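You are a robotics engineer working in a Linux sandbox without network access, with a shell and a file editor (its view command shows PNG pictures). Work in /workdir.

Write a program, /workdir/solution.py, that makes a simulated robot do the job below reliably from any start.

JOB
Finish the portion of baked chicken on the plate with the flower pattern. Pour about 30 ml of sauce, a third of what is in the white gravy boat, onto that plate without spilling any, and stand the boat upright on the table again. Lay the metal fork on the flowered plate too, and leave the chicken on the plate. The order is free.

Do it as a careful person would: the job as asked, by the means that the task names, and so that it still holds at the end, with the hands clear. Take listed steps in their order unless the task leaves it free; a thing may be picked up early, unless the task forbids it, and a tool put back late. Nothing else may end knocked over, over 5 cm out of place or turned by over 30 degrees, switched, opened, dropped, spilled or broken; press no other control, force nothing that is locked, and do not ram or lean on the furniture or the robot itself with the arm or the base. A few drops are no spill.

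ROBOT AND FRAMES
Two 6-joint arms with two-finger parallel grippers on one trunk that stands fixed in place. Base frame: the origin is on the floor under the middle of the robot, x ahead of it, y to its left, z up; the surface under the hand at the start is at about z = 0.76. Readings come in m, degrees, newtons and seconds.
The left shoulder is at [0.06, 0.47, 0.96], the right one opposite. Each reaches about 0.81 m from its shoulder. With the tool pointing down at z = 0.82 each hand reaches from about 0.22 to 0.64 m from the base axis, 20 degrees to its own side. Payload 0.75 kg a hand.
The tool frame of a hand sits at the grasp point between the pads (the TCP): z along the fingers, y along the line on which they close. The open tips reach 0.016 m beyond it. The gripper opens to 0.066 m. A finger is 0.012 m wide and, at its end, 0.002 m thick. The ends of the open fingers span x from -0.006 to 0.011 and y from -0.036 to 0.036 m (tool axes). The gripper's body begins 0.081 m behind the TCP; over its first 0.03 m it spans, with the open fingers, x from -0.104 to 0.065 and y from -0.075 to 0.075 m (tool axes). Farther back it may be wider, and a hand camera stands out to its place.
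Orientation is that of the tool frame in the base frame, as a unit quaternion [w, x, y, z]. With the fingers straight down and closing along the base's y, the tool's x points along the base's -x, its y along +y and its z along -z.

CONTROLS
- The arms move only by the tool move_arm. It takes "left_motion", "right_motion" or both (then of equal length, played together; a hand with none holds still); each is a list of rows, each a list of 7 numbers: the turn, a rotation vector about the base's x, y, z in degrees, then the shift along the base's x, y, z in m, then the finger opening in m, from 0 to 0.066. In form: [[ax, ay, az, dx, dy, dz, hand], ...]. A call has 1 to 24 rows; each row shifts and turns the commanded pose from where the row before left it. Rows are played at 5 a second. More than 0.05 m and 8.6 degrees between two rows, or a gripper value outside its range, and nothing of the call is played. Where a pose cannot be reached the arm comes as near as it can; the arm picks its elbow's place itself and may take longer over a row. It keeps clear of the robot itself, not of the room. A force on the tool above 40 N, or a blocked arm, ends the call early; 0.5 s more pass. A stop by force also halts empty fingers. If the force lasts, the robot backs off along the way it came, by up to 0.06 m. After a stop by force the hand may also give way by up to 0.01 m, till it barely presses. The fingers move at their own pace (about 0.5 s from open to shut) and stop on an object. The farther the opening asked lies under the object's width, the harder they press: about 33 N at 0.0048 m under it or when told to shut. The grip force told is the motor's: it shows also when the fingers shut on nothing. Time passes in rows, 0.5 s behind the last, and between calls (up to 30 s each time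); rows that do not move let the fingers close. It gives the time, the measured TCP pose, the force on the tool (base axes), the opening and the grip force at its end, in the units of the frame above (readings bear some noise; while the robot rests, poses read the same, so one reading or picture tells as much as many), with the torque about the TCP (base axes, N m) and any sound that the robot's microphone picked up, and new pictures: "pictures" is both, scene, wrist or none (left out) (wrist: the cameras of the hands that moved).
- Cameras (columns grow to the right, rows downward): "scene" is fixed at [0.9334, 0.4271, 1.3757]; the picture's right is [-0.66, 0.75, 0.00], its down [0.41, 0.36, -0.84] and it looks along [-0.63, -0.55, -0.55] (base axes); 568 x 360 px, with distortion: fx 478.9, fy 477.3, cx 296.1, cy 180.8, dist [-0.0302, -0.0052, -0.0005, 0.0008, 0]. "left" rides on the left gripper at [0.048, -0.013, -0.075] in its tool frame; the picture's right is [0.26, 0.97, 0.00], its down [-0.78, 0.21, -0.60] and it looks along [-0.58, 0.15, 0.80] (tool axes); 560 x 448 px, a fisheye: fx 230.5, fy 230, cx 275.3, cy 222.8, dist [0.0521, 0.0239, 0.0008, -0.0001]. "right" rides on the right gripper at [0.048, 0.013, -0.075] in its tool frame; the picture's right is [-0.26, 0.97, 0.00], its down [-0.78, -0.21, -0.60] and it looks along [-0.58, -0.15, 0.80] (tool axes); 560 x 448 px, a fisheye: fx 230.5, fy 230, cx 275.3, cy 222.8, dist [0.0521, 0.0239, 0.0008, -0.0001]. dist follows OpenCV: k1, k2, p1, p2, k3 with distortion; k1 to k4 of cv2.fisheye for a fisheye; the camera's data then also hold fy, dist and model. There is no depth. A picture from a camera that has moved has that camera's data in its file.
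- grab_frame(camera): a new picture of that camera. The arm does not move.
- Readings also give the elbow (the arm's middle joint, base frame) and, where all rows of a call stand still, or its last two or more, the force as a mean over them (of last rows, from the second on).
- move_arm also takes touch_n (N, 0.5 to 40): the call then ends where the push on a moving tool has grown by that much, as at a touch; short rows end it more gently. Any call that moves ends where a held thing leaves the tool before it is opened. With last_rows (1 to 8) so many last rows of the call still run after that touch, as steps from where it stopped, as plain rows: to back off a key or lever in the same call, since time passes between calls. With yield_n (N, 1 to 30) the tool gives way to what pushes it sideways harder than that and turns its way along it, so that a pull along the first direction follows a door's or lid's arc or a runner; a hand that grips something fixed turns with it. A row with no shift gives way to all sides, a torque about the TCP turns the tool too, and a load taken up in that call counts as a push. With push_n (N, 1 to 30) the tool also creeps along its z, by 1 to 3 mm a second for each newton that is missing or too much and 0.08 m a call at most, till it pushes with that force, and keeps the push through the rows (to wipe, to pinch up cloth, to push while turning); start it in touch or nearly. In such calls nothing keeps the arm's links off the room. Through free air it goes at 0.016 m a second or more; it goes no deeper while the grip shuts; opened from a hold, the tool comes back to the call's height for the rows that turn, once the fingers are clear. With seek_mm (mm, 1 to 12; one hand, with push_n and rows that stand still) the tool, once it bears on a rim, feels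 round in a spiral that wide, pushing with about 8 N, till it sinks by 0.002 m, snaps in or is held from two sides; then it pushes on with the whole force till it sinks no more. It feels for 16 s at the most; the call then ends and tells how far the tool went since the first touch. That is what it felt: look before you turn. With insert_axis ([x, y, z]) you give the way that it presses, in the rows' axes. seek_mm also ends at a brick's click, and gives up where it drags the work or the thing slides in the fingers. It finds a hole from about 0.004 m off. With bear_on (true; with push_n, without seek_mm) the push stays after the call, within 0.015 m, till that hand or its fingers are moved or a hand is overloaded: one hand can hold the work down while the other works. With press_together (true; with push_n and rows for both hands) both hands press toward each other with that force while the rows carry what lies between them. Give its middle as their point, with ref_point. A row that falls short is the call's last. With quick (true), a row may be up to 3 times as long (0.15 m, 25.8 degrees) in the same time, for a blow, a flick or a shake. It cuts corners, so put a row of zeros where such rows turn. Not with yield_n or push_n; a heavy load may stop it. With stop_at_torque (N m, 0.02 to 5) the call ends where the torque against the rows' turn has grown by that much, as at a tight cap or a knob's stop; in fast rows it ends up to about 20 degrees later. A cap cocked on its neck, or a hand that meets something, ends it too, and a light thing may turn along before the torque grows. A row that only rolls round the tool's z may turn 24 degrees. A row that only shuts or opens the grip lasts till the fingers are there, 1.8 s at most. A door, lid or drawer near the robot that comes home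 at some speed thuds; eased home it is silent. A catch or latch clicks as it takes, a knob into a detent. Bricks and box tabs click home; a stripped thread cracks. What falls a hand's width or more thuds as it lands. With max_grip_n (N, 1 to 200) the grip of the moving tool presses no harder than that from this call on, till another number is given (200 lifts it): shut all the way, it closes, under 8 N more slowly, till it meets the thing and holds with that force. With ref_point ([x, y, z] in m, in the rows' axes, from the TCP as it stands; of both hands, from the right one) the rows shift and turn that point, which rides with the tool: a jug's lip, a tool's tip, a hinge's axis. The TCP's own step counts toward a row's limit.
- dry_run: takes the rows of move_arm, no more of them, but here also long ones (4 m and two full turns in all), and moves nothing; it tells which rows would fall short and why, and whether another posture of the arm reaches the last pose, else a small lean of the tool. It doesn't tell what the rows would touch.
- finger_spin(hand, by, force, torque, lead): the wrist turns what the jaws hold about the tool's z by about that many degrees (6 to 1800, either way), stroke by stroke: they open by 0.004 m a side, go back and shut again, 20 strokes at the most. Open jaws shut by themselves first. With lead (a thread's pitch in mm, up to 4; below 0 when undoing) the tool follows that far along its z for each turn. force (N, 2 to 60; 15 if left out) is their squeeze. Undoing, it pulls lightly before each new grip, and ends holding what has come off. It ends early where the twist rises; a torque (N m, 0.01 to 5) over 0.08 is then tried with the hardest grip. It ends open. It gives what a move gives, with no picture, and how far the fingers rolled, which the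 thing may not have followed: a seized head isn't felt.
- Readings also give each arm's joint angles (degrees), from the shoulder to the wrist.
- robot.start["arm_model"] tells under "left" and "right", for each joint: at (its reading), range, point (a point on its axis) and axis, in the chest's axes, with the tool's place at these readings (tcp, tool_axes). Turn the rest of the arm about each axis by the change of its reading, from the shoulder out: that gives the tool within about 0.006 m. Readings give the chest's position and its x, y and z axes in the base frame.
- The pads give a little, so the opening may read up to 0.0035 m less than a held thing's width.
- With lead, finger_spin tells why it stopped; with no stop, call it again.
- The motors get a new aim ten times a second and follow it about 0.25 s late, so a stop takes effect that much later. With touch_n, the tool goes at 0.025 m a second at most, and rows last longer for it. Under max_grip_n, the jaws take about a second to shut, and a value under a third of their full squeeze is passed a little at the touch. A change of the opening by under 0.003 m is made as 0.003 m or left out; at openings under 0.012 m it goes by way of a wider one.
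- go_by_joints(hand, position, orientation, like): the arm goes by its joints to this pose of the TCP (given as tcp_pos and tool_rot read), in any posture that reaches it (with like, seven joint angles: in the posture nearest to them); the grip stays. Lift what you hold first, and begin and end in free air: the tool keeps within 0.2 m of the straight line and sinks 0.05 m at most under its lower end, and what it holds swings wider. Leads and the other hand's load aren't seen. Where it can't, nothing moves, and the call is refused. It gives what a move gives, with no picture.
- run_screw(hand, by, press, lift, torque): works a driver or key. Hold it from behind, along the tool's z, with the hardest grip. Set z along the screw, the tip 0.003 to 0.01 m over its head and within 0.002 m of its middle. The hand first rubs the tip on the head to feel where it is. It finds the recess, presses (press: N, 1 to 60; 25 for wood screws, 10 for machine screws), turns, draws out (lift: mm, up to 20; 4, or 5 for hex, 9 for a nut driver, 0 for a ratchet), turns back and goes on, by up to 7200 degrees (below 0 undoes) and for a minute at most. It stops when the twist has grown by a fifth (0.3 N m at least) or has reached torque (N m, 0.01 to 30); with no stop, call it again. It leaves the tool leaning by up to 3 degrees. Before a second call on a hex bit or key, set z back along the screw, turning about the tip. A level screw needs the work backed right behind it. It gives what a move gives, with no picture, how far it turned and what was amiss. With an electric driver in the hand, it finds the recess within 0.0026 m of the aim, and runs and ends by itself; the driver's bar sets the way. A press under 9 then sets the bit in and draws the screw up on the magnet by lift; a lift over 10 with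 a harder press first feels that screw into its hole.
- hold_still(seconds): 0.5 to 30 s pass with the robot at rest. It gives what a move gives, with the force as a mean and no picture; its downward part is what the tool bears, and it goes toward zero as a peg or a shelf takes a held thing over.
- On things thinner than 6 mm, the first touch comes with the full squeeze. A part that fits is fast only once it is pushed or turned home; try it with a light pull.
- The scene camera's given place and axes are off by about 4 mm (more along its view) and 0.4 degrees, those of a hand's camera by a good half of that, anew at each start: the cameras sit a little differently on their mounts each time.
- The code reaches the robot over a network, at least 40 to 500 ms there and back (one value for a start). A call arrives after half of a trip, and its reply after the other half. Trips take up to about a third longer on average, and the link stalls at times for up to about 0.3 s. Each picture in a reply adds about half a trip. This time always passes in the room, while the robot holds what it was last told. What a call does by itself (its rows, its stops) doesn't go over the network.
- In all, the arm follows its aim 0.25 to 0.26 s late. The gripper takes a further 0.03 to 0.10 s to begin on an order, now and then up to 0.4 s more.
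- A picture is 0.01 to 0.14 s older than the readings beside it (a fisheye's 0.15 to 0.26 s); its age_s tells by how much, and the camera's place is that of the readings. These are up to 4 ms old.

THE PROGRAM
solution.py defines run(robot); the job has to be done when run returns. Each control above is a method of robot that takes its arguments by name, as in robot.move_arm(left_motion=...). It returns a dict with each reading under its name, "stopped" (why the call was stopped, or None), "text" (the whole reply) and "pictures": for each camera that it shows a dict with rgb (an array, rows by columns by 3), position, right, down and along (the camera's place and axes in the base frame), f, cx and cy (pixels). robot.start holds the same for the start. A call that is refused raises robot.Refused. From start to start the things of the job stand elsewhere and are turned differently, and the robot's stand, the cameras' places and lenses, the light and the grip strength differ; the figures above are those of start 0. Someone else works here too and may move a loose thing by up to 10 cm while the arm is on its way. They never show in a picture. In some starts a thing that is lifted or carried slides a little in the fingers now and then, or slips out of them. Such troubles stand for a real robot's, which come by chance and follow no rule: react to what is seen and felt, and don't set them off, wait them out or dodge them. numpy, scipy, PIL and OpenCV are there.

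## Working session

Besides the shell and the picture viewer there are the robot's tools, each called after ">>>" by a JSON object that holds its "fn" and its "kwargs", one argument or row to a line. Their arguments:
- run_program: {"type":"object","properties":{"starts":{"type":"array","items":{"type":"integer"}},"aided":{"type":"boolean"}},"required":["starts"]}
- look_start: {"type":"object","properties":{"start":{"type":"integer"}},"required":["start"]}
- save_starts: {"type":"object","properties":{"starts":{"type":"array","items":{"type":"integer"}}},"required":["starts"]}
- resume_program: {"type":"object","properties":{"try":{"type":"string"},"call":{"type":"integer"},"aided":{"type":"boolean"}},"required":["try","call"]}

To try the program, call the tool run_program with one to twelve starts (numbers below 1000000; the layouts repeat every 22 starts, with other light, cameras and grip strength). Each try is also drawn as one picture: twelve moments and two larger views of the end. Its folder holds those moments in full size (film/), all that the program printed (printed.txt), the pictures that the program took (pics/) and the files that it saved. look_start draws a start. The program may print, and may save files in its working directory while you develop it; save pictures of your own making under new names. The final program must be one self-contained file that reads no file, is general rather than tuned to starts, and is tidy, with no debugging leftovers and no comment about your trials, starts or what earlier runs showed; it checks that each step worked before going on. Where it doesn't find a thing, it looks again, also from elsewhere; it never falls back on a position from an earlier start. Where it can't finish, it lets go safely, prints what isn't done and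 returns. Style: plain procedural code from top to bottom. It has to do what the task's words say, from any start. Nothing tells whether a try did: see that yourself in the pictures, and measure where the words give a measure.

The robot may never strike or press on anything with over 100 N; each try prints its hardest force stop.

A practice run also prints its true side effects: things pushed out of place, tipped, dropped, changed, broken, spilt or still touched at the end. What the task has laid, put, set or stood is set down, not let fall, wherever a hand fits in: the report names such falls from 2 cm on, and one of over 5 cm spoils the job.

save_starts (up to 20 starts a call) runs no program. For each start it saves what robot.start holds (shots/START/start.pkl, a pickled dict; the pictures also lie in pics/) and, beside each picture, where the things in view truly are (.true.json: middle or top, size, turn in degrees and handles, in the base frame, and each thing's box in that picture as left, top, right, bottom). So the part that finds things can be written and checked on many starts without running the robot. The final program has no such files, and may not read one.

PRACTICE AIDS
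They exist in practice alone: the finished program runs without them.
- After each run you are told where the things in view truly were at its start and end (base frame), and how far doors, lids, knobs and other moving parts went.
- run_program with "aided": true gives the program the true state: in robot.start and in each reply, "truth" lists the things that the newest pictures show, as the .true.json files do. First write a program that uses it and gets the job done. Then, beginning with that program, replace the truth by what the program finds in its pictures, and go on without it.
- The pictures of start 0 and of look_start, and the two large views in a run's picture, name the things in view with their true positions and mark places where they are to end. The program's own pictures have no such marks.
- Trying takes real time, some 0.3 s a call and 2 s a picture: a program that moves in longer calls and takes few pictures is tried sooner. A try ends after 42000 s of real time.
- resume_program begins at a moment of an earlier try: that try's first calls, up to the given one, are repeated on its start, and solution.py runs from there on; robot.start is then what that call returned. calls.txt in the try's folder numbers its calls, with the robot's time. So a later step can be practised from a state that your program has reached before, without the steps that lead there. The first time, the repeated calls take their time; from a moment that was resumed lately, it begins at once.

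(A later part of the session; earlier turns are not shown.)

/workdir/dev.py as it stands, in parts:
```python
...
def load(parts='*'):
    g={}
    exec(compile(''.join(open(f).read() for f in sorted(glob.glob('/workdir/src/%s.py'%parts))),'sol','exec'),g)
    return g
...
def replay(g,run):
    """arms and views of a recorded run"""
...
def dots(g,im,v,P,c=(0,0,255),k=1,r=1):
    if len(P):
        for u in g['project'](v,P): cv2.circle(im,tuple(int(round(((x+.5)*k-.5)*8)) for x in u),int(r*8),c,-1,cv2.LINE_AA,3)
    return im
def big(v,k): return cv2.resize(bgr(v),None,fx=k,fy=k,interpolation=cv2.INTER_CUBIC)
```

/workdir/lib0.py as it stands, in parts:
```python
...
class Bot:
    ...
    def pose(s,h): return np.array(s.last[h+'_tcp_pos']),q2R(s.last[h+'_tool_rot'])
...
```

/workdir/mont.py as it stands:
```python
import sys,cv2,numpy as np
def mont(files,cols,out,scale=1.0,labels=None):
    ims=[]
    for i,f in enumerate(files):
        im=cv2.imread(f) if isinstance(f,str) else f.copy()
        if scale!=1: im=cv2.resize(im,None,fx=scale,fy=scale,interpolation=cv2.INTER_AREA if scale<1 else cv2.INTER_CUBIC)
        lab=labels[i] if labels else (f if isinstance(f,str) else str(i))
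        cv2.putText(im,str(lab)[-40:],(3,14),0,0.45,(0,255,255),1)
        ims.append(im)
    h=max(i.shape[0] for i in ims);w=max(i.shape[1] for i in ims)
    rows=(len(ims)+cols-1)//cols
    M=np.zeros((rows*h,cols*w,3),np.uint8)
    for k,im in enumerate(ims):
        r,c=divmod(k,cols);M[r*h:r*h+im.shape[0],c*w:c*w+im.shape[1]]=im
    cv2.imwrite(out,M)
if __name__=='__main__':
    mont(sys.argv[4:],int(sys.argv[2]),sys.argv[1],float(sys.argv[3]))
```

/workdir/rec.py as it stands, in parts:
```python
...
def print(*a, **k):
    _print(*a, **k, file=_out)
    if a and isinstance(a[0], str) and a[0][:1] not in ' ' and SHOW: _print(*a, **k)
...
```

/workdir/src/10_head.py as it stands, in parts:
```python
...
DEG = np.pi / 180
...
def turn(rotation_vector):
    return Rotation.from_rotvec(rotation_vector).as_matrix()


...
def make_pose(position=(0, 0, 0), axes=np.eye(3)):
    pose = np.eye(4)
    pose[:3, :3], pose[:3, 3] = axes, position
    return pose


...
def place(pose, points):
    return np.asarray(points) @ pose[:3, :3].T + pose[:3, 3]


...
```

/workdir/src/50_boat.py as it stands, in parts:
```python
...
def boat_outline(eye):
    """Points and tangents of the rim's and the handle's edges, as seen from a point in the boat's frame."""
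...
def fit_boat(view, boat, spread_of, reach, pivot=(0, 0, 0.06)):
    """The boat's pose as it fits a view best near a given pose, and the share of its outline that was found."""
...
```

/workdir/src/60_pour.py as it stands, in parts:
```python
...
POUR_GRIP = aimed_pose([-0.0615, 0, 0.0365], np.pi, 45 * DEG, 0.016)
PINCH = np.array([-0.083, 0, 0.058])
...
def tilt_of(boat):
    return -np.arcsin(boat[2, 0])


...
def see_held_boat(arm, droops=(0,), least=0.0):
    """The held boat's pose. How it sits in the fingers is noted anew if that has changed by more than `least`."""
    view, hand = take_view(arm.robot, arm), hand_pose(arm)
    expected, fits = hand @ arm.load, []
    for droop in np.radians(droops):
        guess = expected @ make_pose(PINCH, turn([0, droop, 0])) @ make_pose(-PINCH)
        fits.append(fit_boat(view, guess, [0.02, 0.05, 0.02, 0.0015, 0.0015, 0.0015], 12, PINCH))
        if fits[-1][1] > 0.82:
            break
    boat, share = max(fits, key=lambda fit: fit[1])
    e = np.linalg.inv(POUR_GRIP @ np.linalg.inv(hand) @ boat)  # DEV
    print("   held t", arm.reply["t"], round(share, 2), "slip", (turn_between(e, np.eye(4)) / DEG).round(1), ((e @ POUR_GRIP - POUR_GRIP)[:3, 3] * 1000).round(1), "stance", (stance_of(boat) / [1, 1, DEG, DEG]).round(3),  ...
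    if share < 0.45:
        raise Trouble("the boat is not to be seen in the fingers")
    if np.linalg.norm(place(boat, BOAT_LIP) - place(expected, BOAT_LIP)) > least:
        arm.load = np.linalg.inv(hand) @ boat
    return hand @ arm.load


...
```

View /workdir/runs/012_start0/film.png

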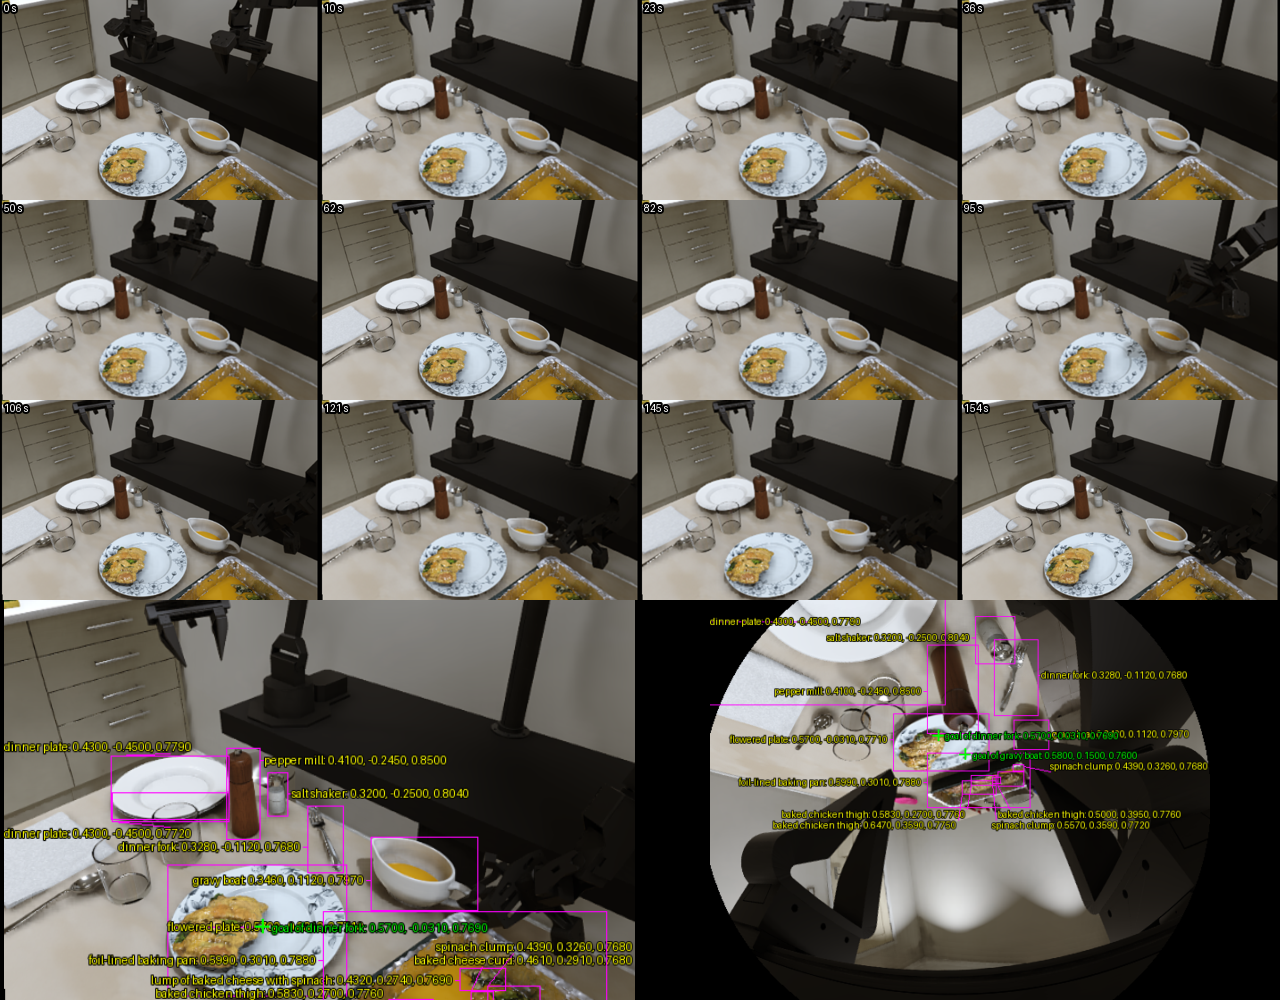

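```bash
cd /workdir
cat > t27.py <<'E'
from dev import *
g=load();globals().update(g)
ims=[]
log,arms,V=replay(g,'012_start0');W=[v for v in V if v.tag=='held' and v.hand=='left'][-5:-3]
for v in W:
    fits=[fit_boat(v,v.e['tool']@np.linalg.inv(POUR_GRIP)@make_pose(PINCH,turn([0,d*DEG,0]))@make_pose(-PINCH),[.03,.05,.03,.002,.002,.002],12,PINCH) for d in(12,16,20,24,28)]
    print([(round(tilt_of(b)/DEG,1),round(s,2)) for b,s in fits],v.truth['gravy boat']['tilt'])
    b=max(fits,key=lambda f:f[1])[0];im=big(v,2);dots(g,im,v,place(b,boat_outline(place(np.linalg.inv(b),v.pose[:3,3]))[0]),k=2,r=.8);ims.append(im[:600,200:900])
for s in(2,5):
    log,arms,V=replay(g,f'012_start{s}');v=V[-1];ims.append(big(v,2)[100:700,200:900])
mont(ims,2,'v/a.png',1)
E
python3 t27.py
```

```text
[(np.float64(14.5), np.float64(0.42)), (np.float64(18.3), np.float64(0.38)), (np.float64(16.3), np.float64(0.28)), (np.float64(21.7), np.float64(0.23)), (np.float64(28.5), np.float64(0.33))] 20
[(np.float64(15.5), np.float64(0.58)), (np.float64(14.7), np.float64(0.3)), (np.float64(14.1), np.float64(0.33)), (np.float64(27.8), np.float64(0.43)), (np.float64(28.0), np.float64(0.43))] 19
```

View /workdir/v/a.png

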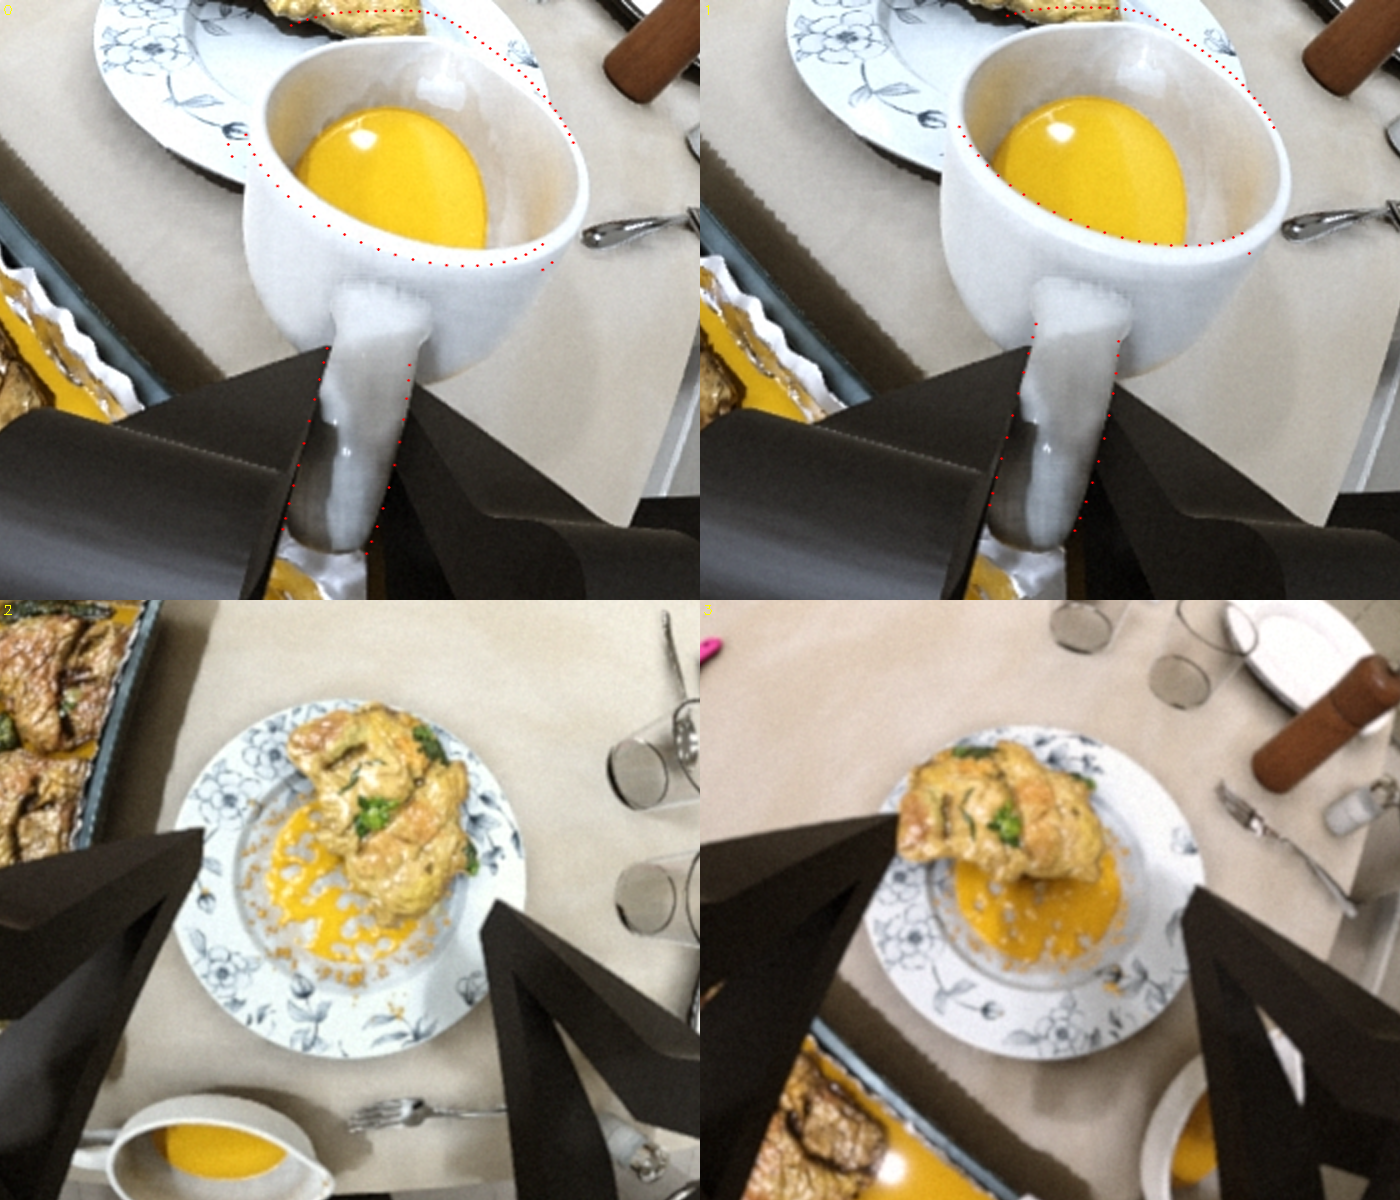

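```bash
cd /workdir; ls; wc -l src/*.py
```

```text
ba.pkl
ba.py
ba2.pkl
cam.py
chick.pkl
dev.py
edges.pkl
exp1.py
exp2.py
exp3.py
exp4.py
exp5.py
exp6.py
exp7.py
exp8.py
inner.pkl
kin.py
lib0.py
mk.sh
mont.py
pics
rec.py
runs
shape.pkl
shape.py
shots
shview.py
solution.py
src
start0
sub.py
t1.py
t10.py
t11.py
t12.py
t13.py
t14.py
t15.py
t16.py
t17.py
t18.py
t19.py
t2.py
t20.py
t21.py
t22.py
t23.py
t24.py
t25.py
t26.py
t27.py
t3.py
t4.py
t5.py
t6.py
t7.py
t8.py
t9.py
tab.py
v
   76 src/10_head.py
  250 src/20_arm.py
   82 src/30_cam.py
   74 src/32_fit.py
   55 src/40_plate.py
   77 src/42_cal.py
   77 src/45_survey.py
   75 src/50_boat.py
   34 src/52_sauce.py
  223 src/60_pour.py
 1023 total
```

```bash
cd /workdir; cat src/10_head.py src/20_arm.py src/30_cam.py
```

```text
"""Pour a third of the gravy boat's sauce onto the flowered plate and lay the fork on it.

Lengths are in metres and angles in radians unless a name says otherwise. A pose is a 4 x 4 matrix.
"""
from types import SimpleNamespace

import cv2
import numpy as np
from scipy.interpolate import CubicSpline
from scipy.ndimage import gaussian_filter1d, map_coordinates
from scipy.optimize import brentq, least_squares
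from scipy.signal import fftconvolve
from scipy.spatial import KDTree
from scipy.spatial.transform import Rotation

DEG = np.pi / 180
UP = np.array([0.0, 0.0, 1.0])
HANDS = ("left", "right")
TABLE = 0.76
WORK_MIDDLE = np.array([0.5, 0.0])


class Trouble(Exception):
    """A step could not be done."""


# ---------------------------------------------------------------- geometry

def unit(v):
    return v / np.linalg.norm(v, axis=-1, keepdims=True)


def turn(rotation_vector):
    return Rotation.from_rotvec(rotation_vector).as_matrix()


def turn_between(start, end):
    """Rotation vector that takes one pose's axes to the other's."""
    return Rotation.from_matrix(end[:3, :3] @ start[:3, :3].T).as_rotvec()


def make_pose(position=(0, 0, 0), axes=np.eye(3)):
    pose = np.eye(4)
    pose[:3, :3], pose[:3, 3] = axes, position
    return pose


def level_pose(xy, z, heading):
    return make_pose([xy[0], xy[1], z], turn(UP * heading))


def nudge(change):
    """Pose of a small turn (first three numbers) and shift (last three)."""
    return make_pose(change[3:], turn(change[:3]))


def shifted(pose, shift):
    return make_pose(shift) @ pose


def place(pose, points):
    return np.asarray(points) @ pose[:3, :3].T + pose[:3, 3]


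def bearing(v):
    return np.arctan2(v[1], v[0])


def toward(angle):
    return np.stack([np.cos(angle), np.sin(angle), np.zeros_like(angle)], -1)


def wrap(angle):
    return (angle + np.pi) % (2 * np.pi) - np.pi


# ---------------------------------------------------------------- the arms

CLEAR_HEIGHT = TABLE + 0.23
OPEN = 0.066


def make_arm(robot, hand):
    """An arm's model and state. Its joints truly stand at their readings plus `offsets`."""
    model = robot.start["arm_model"][hand]
    used = [j for j, (low, high) in enumerate(model["range"]) if high > low]
    chest = make_pose(robot.start["chest position"], np.transpose(robot.start["chest axes"]))
    arm = SimpleNamespace(
        robot=robot, hand=hand, used=used, reply=robot.start, gap=OPEN,
        axes=unit(np.array(model["axis"])[used]) @ chest[:3, :3].T, pivots=place(chest, model["point"])[used],
        home=np.radians(model["at"])[used], limits=np.radians(model["range"])[used],
        home_pose=chest @ make_pose(model["tcp"], turn(Rotation.from_matrix(model["tool_axes"]).inv().as_rotvec())),
        offsets=np.zeros(6), mount=np.zeros(6), calibrated=False, load=None)
    arm.shoulder = arm.pivots[1]
    arm.camera = np.linalg.inv(read_pose(arm)) @ picture_pose(robot.start["pictures"][hand])
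    restart(arm)
    return arm


def chain(arm, joints):
    """Tool pose, joint axes and joint pivots at these joint angles."""
    axes, pivots, total = [], [], np.eye(4)
    for rotation, axis, pivot in zip(turn(arm.axes * (joints - arm.home)[:, None]), arm.axes, arm.pivots):
        axes.append(total[:3, :3] @ axis)
        pivots.append(place(total, pivot))
        total = total @ make_pose(pivot - rotation @ pivot, rotation)
    return total @ arm.home_pose, np.array(axes), np.array(pivots)


def solve_joints(arm, pose, joints):
    """Joint angles near the given ones that reach a pose, or None."""
    for _ in range(40):
        now, axes, pivots = chain(arm, joints)
        error = np.r_[0.3 * turn_between(now, pose), pose[:3, 3] - now[:3, 3]]
        if np.linalg.norm(error) < 1e-4:
            return wrap(joints)
        slopes = np.hstack([0.3 * axes, np.cross(axes, now[:3, 3] - pivots)])
        step = np.linalg.solve(slopes @ slopes.T + 1e-5 * np.eye(6), slopes @ error)
        joints = joints + step * min(1, 0.5 / np.abs(step).max())
    return None


def joint_room(arm, joints):
    """How far a posture is from the joints' ends and from a straight elbow or wrist; negative if there is none."""
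    if joints is None:
        return -1.0
    read = joints - arm.offsets
    return min(np.min(read - arm.limits[:, 0]), np.min(arm.limits[:, 1] - read), read[2] - 30 * DEG, read[4] - 10 * DEG)


def read_joints(arm, reply):
    return np.radians(reply[arm.hand + "_joint angles"])[arm.used]


def read_pose(arm):
    w, x, y, z = arm.reply[arm.hand + "_tool_rot"]
    return make_pose(arm.reply[arm.hand + "_tcp_pos"], Rotation.from_quat([x, y, z, w]).as_matrix())


def correction(arm, joints, offsets):
    """The motion that takes what is read at these joint readings to where it truly is."""
    return chain(arm, joints + offsets)[0] @ np.linalg.inv(chain(arm, joints)[0])


def hand_pose(arm):
    return correction(arm, read_joints(arm, arm.reply), arm.offsets) @ read_pose(arm)


def restart(arm):
    """Let the next motion begin from where the hand has got to."""
    arm.aim, arm.goal, arm.lead = read_pose(arm), hand_pose(arm), np.zeros(6)
    arm.joints = read_joints(arm, arm.reply) + arm.offsets


def restart_goal(arm):
    """Express the pose that was last commanded anew, after the offsets have changed."""
    arm.joints = solve_joints(arm, arm.aim, read_joints(arm, arm.reply)) + arm.offsets
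    arm.goal = chain(arm, arm.joints)[0]


def play(arm, postures, gap=None, rest=1, **options):
    """Play one row for each posture, then `rest` still rows. Tells why the robot stopped early, if it did.

    The soft joints trail their command, so each commanded pose is put ahead by `arm.lead`.
    """
    arm.gap = arm.gap if gap is None else gap
    rows = []
    for joints in postures:
        aim = chain(arm, joints - arm.offsets)[0]
        aim = make_pose(aim[:3, 3] + arm.lead[3:], turn(arm.lead[:3]) @ aim[:3, :3])
        step = np.r_[turn_between(arm.aim, aim) / DEG, aim[:3, 3] - arm.aim[:3, 3]]
        parts = int(max(np.linalg.norm(step[:3]) / 8, np.linalg.norm(step[3:]) / 0.045)) + 1
        rows += [[*(step / parts).tolist(), arm.gap]] * parts
        arm.aim, arm.joints, arm.goal = aim, joints, chain(arm, joints)[0]
    rows += [[0.0] * 6 + [arm.gap]] * rest
    for first in range(0, len(rows), 24):
        arm.reply = arm.robot.move_arm(**{arm.hand + "_motion": rows[first:first + 24]}, pictures="none", **options)
        if arm.reply["stopped"]:
            restart(arm)
            return arm.reply["stopped"]
    return None


def follow(arm, postures, gap=None):
    stopped = play(arm, postures, gap)
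    if stopped:
        raise Trouble(f"the {arm.hand} arm was stopped: {stopped}")


def eased(count):
    """Shares of a way that start and end gently."""
    share = np.arange(1, count + 1) / count
    return share if count < 4 else (share + 3 * share ** 2 - 2 * share ** 3) / 2


def line_postures(arm, start, end, joints, speed=0.12, spin=30 * DEG, about=(0, 0, 0)):
    """Postures, five a second, that take the tool point `about` straight from one pose to another, or None."""
    rotation, first, last = turn_between(start, end), place(start, about), place(end, about)
    count = int(5 * max(np.linalg.norm(last - first) / speed, np.linalg.norm(rotation) / spin)) + 1
    postures = [joints]
    for share in eased(count):
        axes = turn(share * rotation) @ start[:3, :3]
        joints = solve_joints(arm, make_pose(first + share * (last - first) - axes @ about, axes), postures[-1])
        if joint_room(arm, joints) < 0 or np.abs(joints - postures[-1]).max() > 2:
            return None
        postures.append(joints)
    return postures[1:]


def move(arm, pose, gap=None, **pace):
    """Take the hand straight to a pose."""
    postures = line_postures(arm, arm.goal, pose, arm.joints, **pace)
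    if postures is None:
        raise Trouble(f"the {arm.hand} arm cannot reach where it has to go")
    follow(arm, postures, gap)


def settle(arm, within=0.002, tries=3):
    """Work off what the hand trails its goal by."""
    for _ in range(tries):
        now = hand_pose(arm)
        error = np.r_[turn_between(now, arm.goal), arm.goal[:3, 3] - now[:3, 3]]
        if max(0.12 * np.linalg.norm(error[:3]), np.linalg.norm(error[3:])) < within:
            return
        arm.lead = np.clip(arm.lead + error, -np.repeat([0.15, 0.035], 3), np.repeat([0.15, 0.035], 3))
        follow(arm, [arm.joints])


def hand_balls(gap):
    """Balls that cover the hand, but for its finger ends: middles in the tool frame, and radii."""
    balls = [[x, y, -0.092, 0.017] for x in (-0.016, 0.016) for y in np.linspace(-0.062, 0.062, 5)]
    for side in (-1, 1):
        balls += [[0, side * (gap / 2 + 0.004), -0.015, 0.013], [0.003, side * (gap / 2 + 0.008), -0.05, 0.026]]
    balls += [[-0.08, 0, -0.108, 0.033], [-0.04, 0, -0.11, 0.025], [0.05, 0, -0.08, 0.02],
              [0, 0, -0.14, 0.04], [0, 0, -0.2, 0.045]]
    return np.array(balls)[:, :3], np.array(balls)[:, 3]


def hand_clearance(pose, gap, posts):
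    """The least distance of the hand from upright posts, each given by its x, y, radius and height."""
    middles, radii = hand_balls(gap)
    middles, posts = place(pose, middles)[:, None], np.reshape(posts, (-1, 4))
    beside = np.linalg.norm(middles[..., :2] - posts[:, :2], axis=2) - posts[:, 2]
    above = middles[..., 2] - TABLE - posts[:, 3]
    return np.min(np.hypot(np.maximum(beside, 0), np.maximum(above, 0)) - radii[:, None], initial=0.1)


def lowest_point(pose):
    middles, radii = hand_balls(OPEN)
    return min(np.min(place(pose, middles)[:, 2] - radii), pose[2, 3] - 0.03)


def raised(pose):
    """The pose lifted, if need be, till the hand is above everything on the table."""
    return shifted(pose, UP * max(0, CLEAR_HEIGHT - lowest_point(pose)))


def rise(arm):
    """Take the hand straight up, as far as it reaches, till it is above everything on the table."""
    way = raised(arm.goal)[:3, 3] - arm.goal[:3, 3]
    for share in (1, 0.8, 0.6, 0.4) if way[2] > 0.01 else ():
        if line_postures(arm, arm.goal, shifted(arm.goal, share * way), arm.joints):
            return move(arm, shifted(arm.goal, share * way))


def travel(arm, pose, gap=OPEN):
    """Take the empty hand to a pose above the things on the table, turning each joint evenly."""
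    rise(arm)
    end = solve_joints(arm, pose, arm.joints)
    if joint_room(arm, end) < 0:
        end = solve_joints(arm, pose, arm.home)
    if joint_room(arm, end) < 0:
        raise Trouble(f"the {arm.hand} arm cannot reach where it has to go")
    start, floor = arm.joints, min(lowest_point(arm.goal), lowest_point(pose), CLEAR_HEIGHT)
    count = int(max(np.max(np.abs(end - start) / np.radians([3, 3, 4, 6, 5, 6])),
                    np.linalg.norm(pose[:3, 3] - arm.goal[:3, 3]) / 0.03)) + 1
    postures = []
    for share in eased(count):
        joints = start + share * (end - start)
        between = chain(arm, joints)[0]
        lifted = solve_joints(arm, shifted(between, UP * max(0, floor - lowest_point(between))), joints)
        postures.append(joints if lifted is None else lifted)
    arm.lead = np.zeros(6)
    follow(arm, postures, gap)


def aimed_pose(target, azimuth, elevation, distance, roll=0.0):
    """A pose that points at a target from a direction; at no roll the hand's camera is on its upper side."""
    z = -(toward(azimuth) * np.cos(elevation) + UP * np.sin(elevation))
    y = toward(azimuth + np.pi / 2)
    return make_pose(target - distance * z, np.column_stack([np.cross(y, z), y, z]) @ turn(UP * roll))


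def park(arm):
    """Take the empty hand up and out of the way to its own side, from where its camera watches the table."""
    spot = np.array([arm.shoulder[0] + 0.31, arm.shoulder[1] * 0.8, CLEAR_HEIGHT + 0.08])
    pose = aimed_pose(spot, bearing(spot[:2] - WORK_MIDDLE), 55 * DEG, 0, np.pi)
    if not np.allclose(arm.goal, pose, atol=0.01):
        travel(arm, pose)


def strain(arm, poses, gap, posts):
    """A cost for taking the hand through poses that grows near the arm's limits and near posts."""
    joints, room = None, np.inf
    for pose in poses:
        before, joints = joints, solve_joints(arm, pose, arm.home if joints is None else joints)
        room = min(room, joint_room(arm, joints))
        if room < 3 * DEG or (before is not None and np.abs(joints - before).max() > 2):
            return np.inf
    clearance = min(hand_clearance(pose, gap, posts) for pose in poses)
    if clearance < 0.004:
        return np.inf
    return (max(0, 20 * DEG - room) / (8 * DEG)) ** 2 + (max(0, 0.03 - clearance) / 0.01) ** 2


def cheapest(options, extra_cost):
    """Of options given with a first cost, the one whose sum with an extra cost is least; and that sum."""
    best, least = None, np.inf
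    for cost, option in sorted(options, key=lambda entry: entry[0]):
        if cost < least:
            cost += extra_cost(option)
            if cost < least:
                best, least = option, cost
    return best, least


# ---------------------------------------------------------------- pictures

FAINT_EDGE = 0.008


def project(view, points):
    """Pixels at which a view shows points of the base frame."""
    x, y, z = np.moveaxis((np.asarray(points) - view.pose[:3, 3]) @ view.pose[:3, :3], -1, 0)
    k = view.lens["dist"]
    if view.lens["model"] == "fisheye":
        radius = np.hypot(x, y) + 1e-12
        angle = np.minimum(np.arctan2(radius, z), 1.6)
        scale = angle * np.polyval([k[3], k[2], k[1], k[0], 1], angle ** 2) / radius
        u, v = x * scale, y * scale
    else:
        x, y = x / np.maximum(z, 1e-3), y / np.maximum(z, 1e-3)
        r2 = np.minimum(x * x + y * y, 1.5)
        scale = np.polyval([k[4], k[1], k[0], 1], r2)
        u = x * scale + 2 * k[2] * x * y + k[3] * (r2 + 2 * x * x)
        v = y * scale + 2 * k[3] * x * y + k[2] * (r2 + 2 * y * y)
    return np.stack([view.lens["f"] * u + view.lens["cx"], view.lens["fy"] * v + view.lens["cy"]], -1)


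def sample(image, pixels):
    return map_coordinates(image, [pixels[..., 1], pixels[..., 0]], order=1)


def picture_pose(picture):
    axes = Rotation.from_matrix(np.column_stack([picture[k] for k in ("right", "down", "along")]))
    return make_pose(picture["position"], axes.as_matrix())


def make_view(picture):
    """A picture with its camera's pose, its brightness and warmth, and where the robot does not hide it."""
    rgb = np.asarray(picture["rgb"], np.float32)
    logs = np.log(rgb + 12)
    dark = (cv2.GaussianBlur(rgb.max(2), (0, 0), 1) < 45).astype(np.uint8)
    dark = cv2.morphologyEx(dark, cv2.MORPH_OPEN, np.ones((9, 9), np.uint8))
    hidden = cv2.dilate(dark, np.ones((7, 7), np.uint8), borderValue=1)
    light, warmth = logs.mean(2), logs[..., 0] - logs[..., 2]
    return SimpleNamespace(lens=picture, pose=picture_pose(picture), rgb=rgb, light=light,
                           warmth=warmth, white=light - 1.5 * warmth, sauce=(rgb[..., 0] - rgb[..., 2]) / (rgb[..., 0] + 3),
                           clear=1 - hidden.astype(np.float32))


def top_view(view, z, middle, reach, step):
    """The view resampled onto a level square at height z; rows run along x and columns along y."""
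    ticks = np.arange(-reach, reach + step / 2, step)
    points = np.stack(np.meshgrid(middle[0] + ticks, middle[1] + ticks, [z], indexing="ij"), -1)[:, :, 0]
    pixels = project(view, points).astype(np.float32)
    light, warmth, clear = (cv2.remap(image, pixels, None, cv2.INTER_LINEAR)
                            for image in (view.light, view.warmth, view.clear))
    return SimpleNamespace(points=points, pixels=pixels, step=step, light=light, warmth=warmth, clear=clear > 0.9)


def edge_field(top, faint=0.02):
    """Edges of a top view as complex numbers: twice the normal's angle, and a strength up to 1."""
    slopes = []
    for image in (top.light, 1.5 * top.warmth):
        image = cv2.GaussianBlur(image, (0, 0), 0.7)
        slopes.append(np.gradient(image, axis=0) + 1j * np.gradient(image, axis=1))
    return sum(s * s for s in slopes) / (sum(np.abs(s) ** 2 for s in slopes) + faint ** 2) * top.clear


def spread(top, image, points, weights):
    """For each cell of a top view, the weighted sum of an image over points laid out around that cell."""
    cells = np.rint(points[:, :2] / top.step).astype(int)
    half = np.abs(cells).max()
    kernel = np.zeros((2 * half + 1, 2 * half + 1), np.result_type(weights, np.float32))
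    np.add.at(kernel, (half - cells[:, 0], half - cells[:, 1]), weights)
    return fftconvolve(image, kernel, "same").real


def match_outline(top, edges, points, normals):
    """For each cell, the share of an outline that lies on edges of the right direction."""
    return spread(top, edges, points, (normals[:, 0] - 1j * normals[:, 1]) ** 2 / len(points))


def best_cell(score):
    return np.unravel_index(np.argmax(score), score.shape)
```

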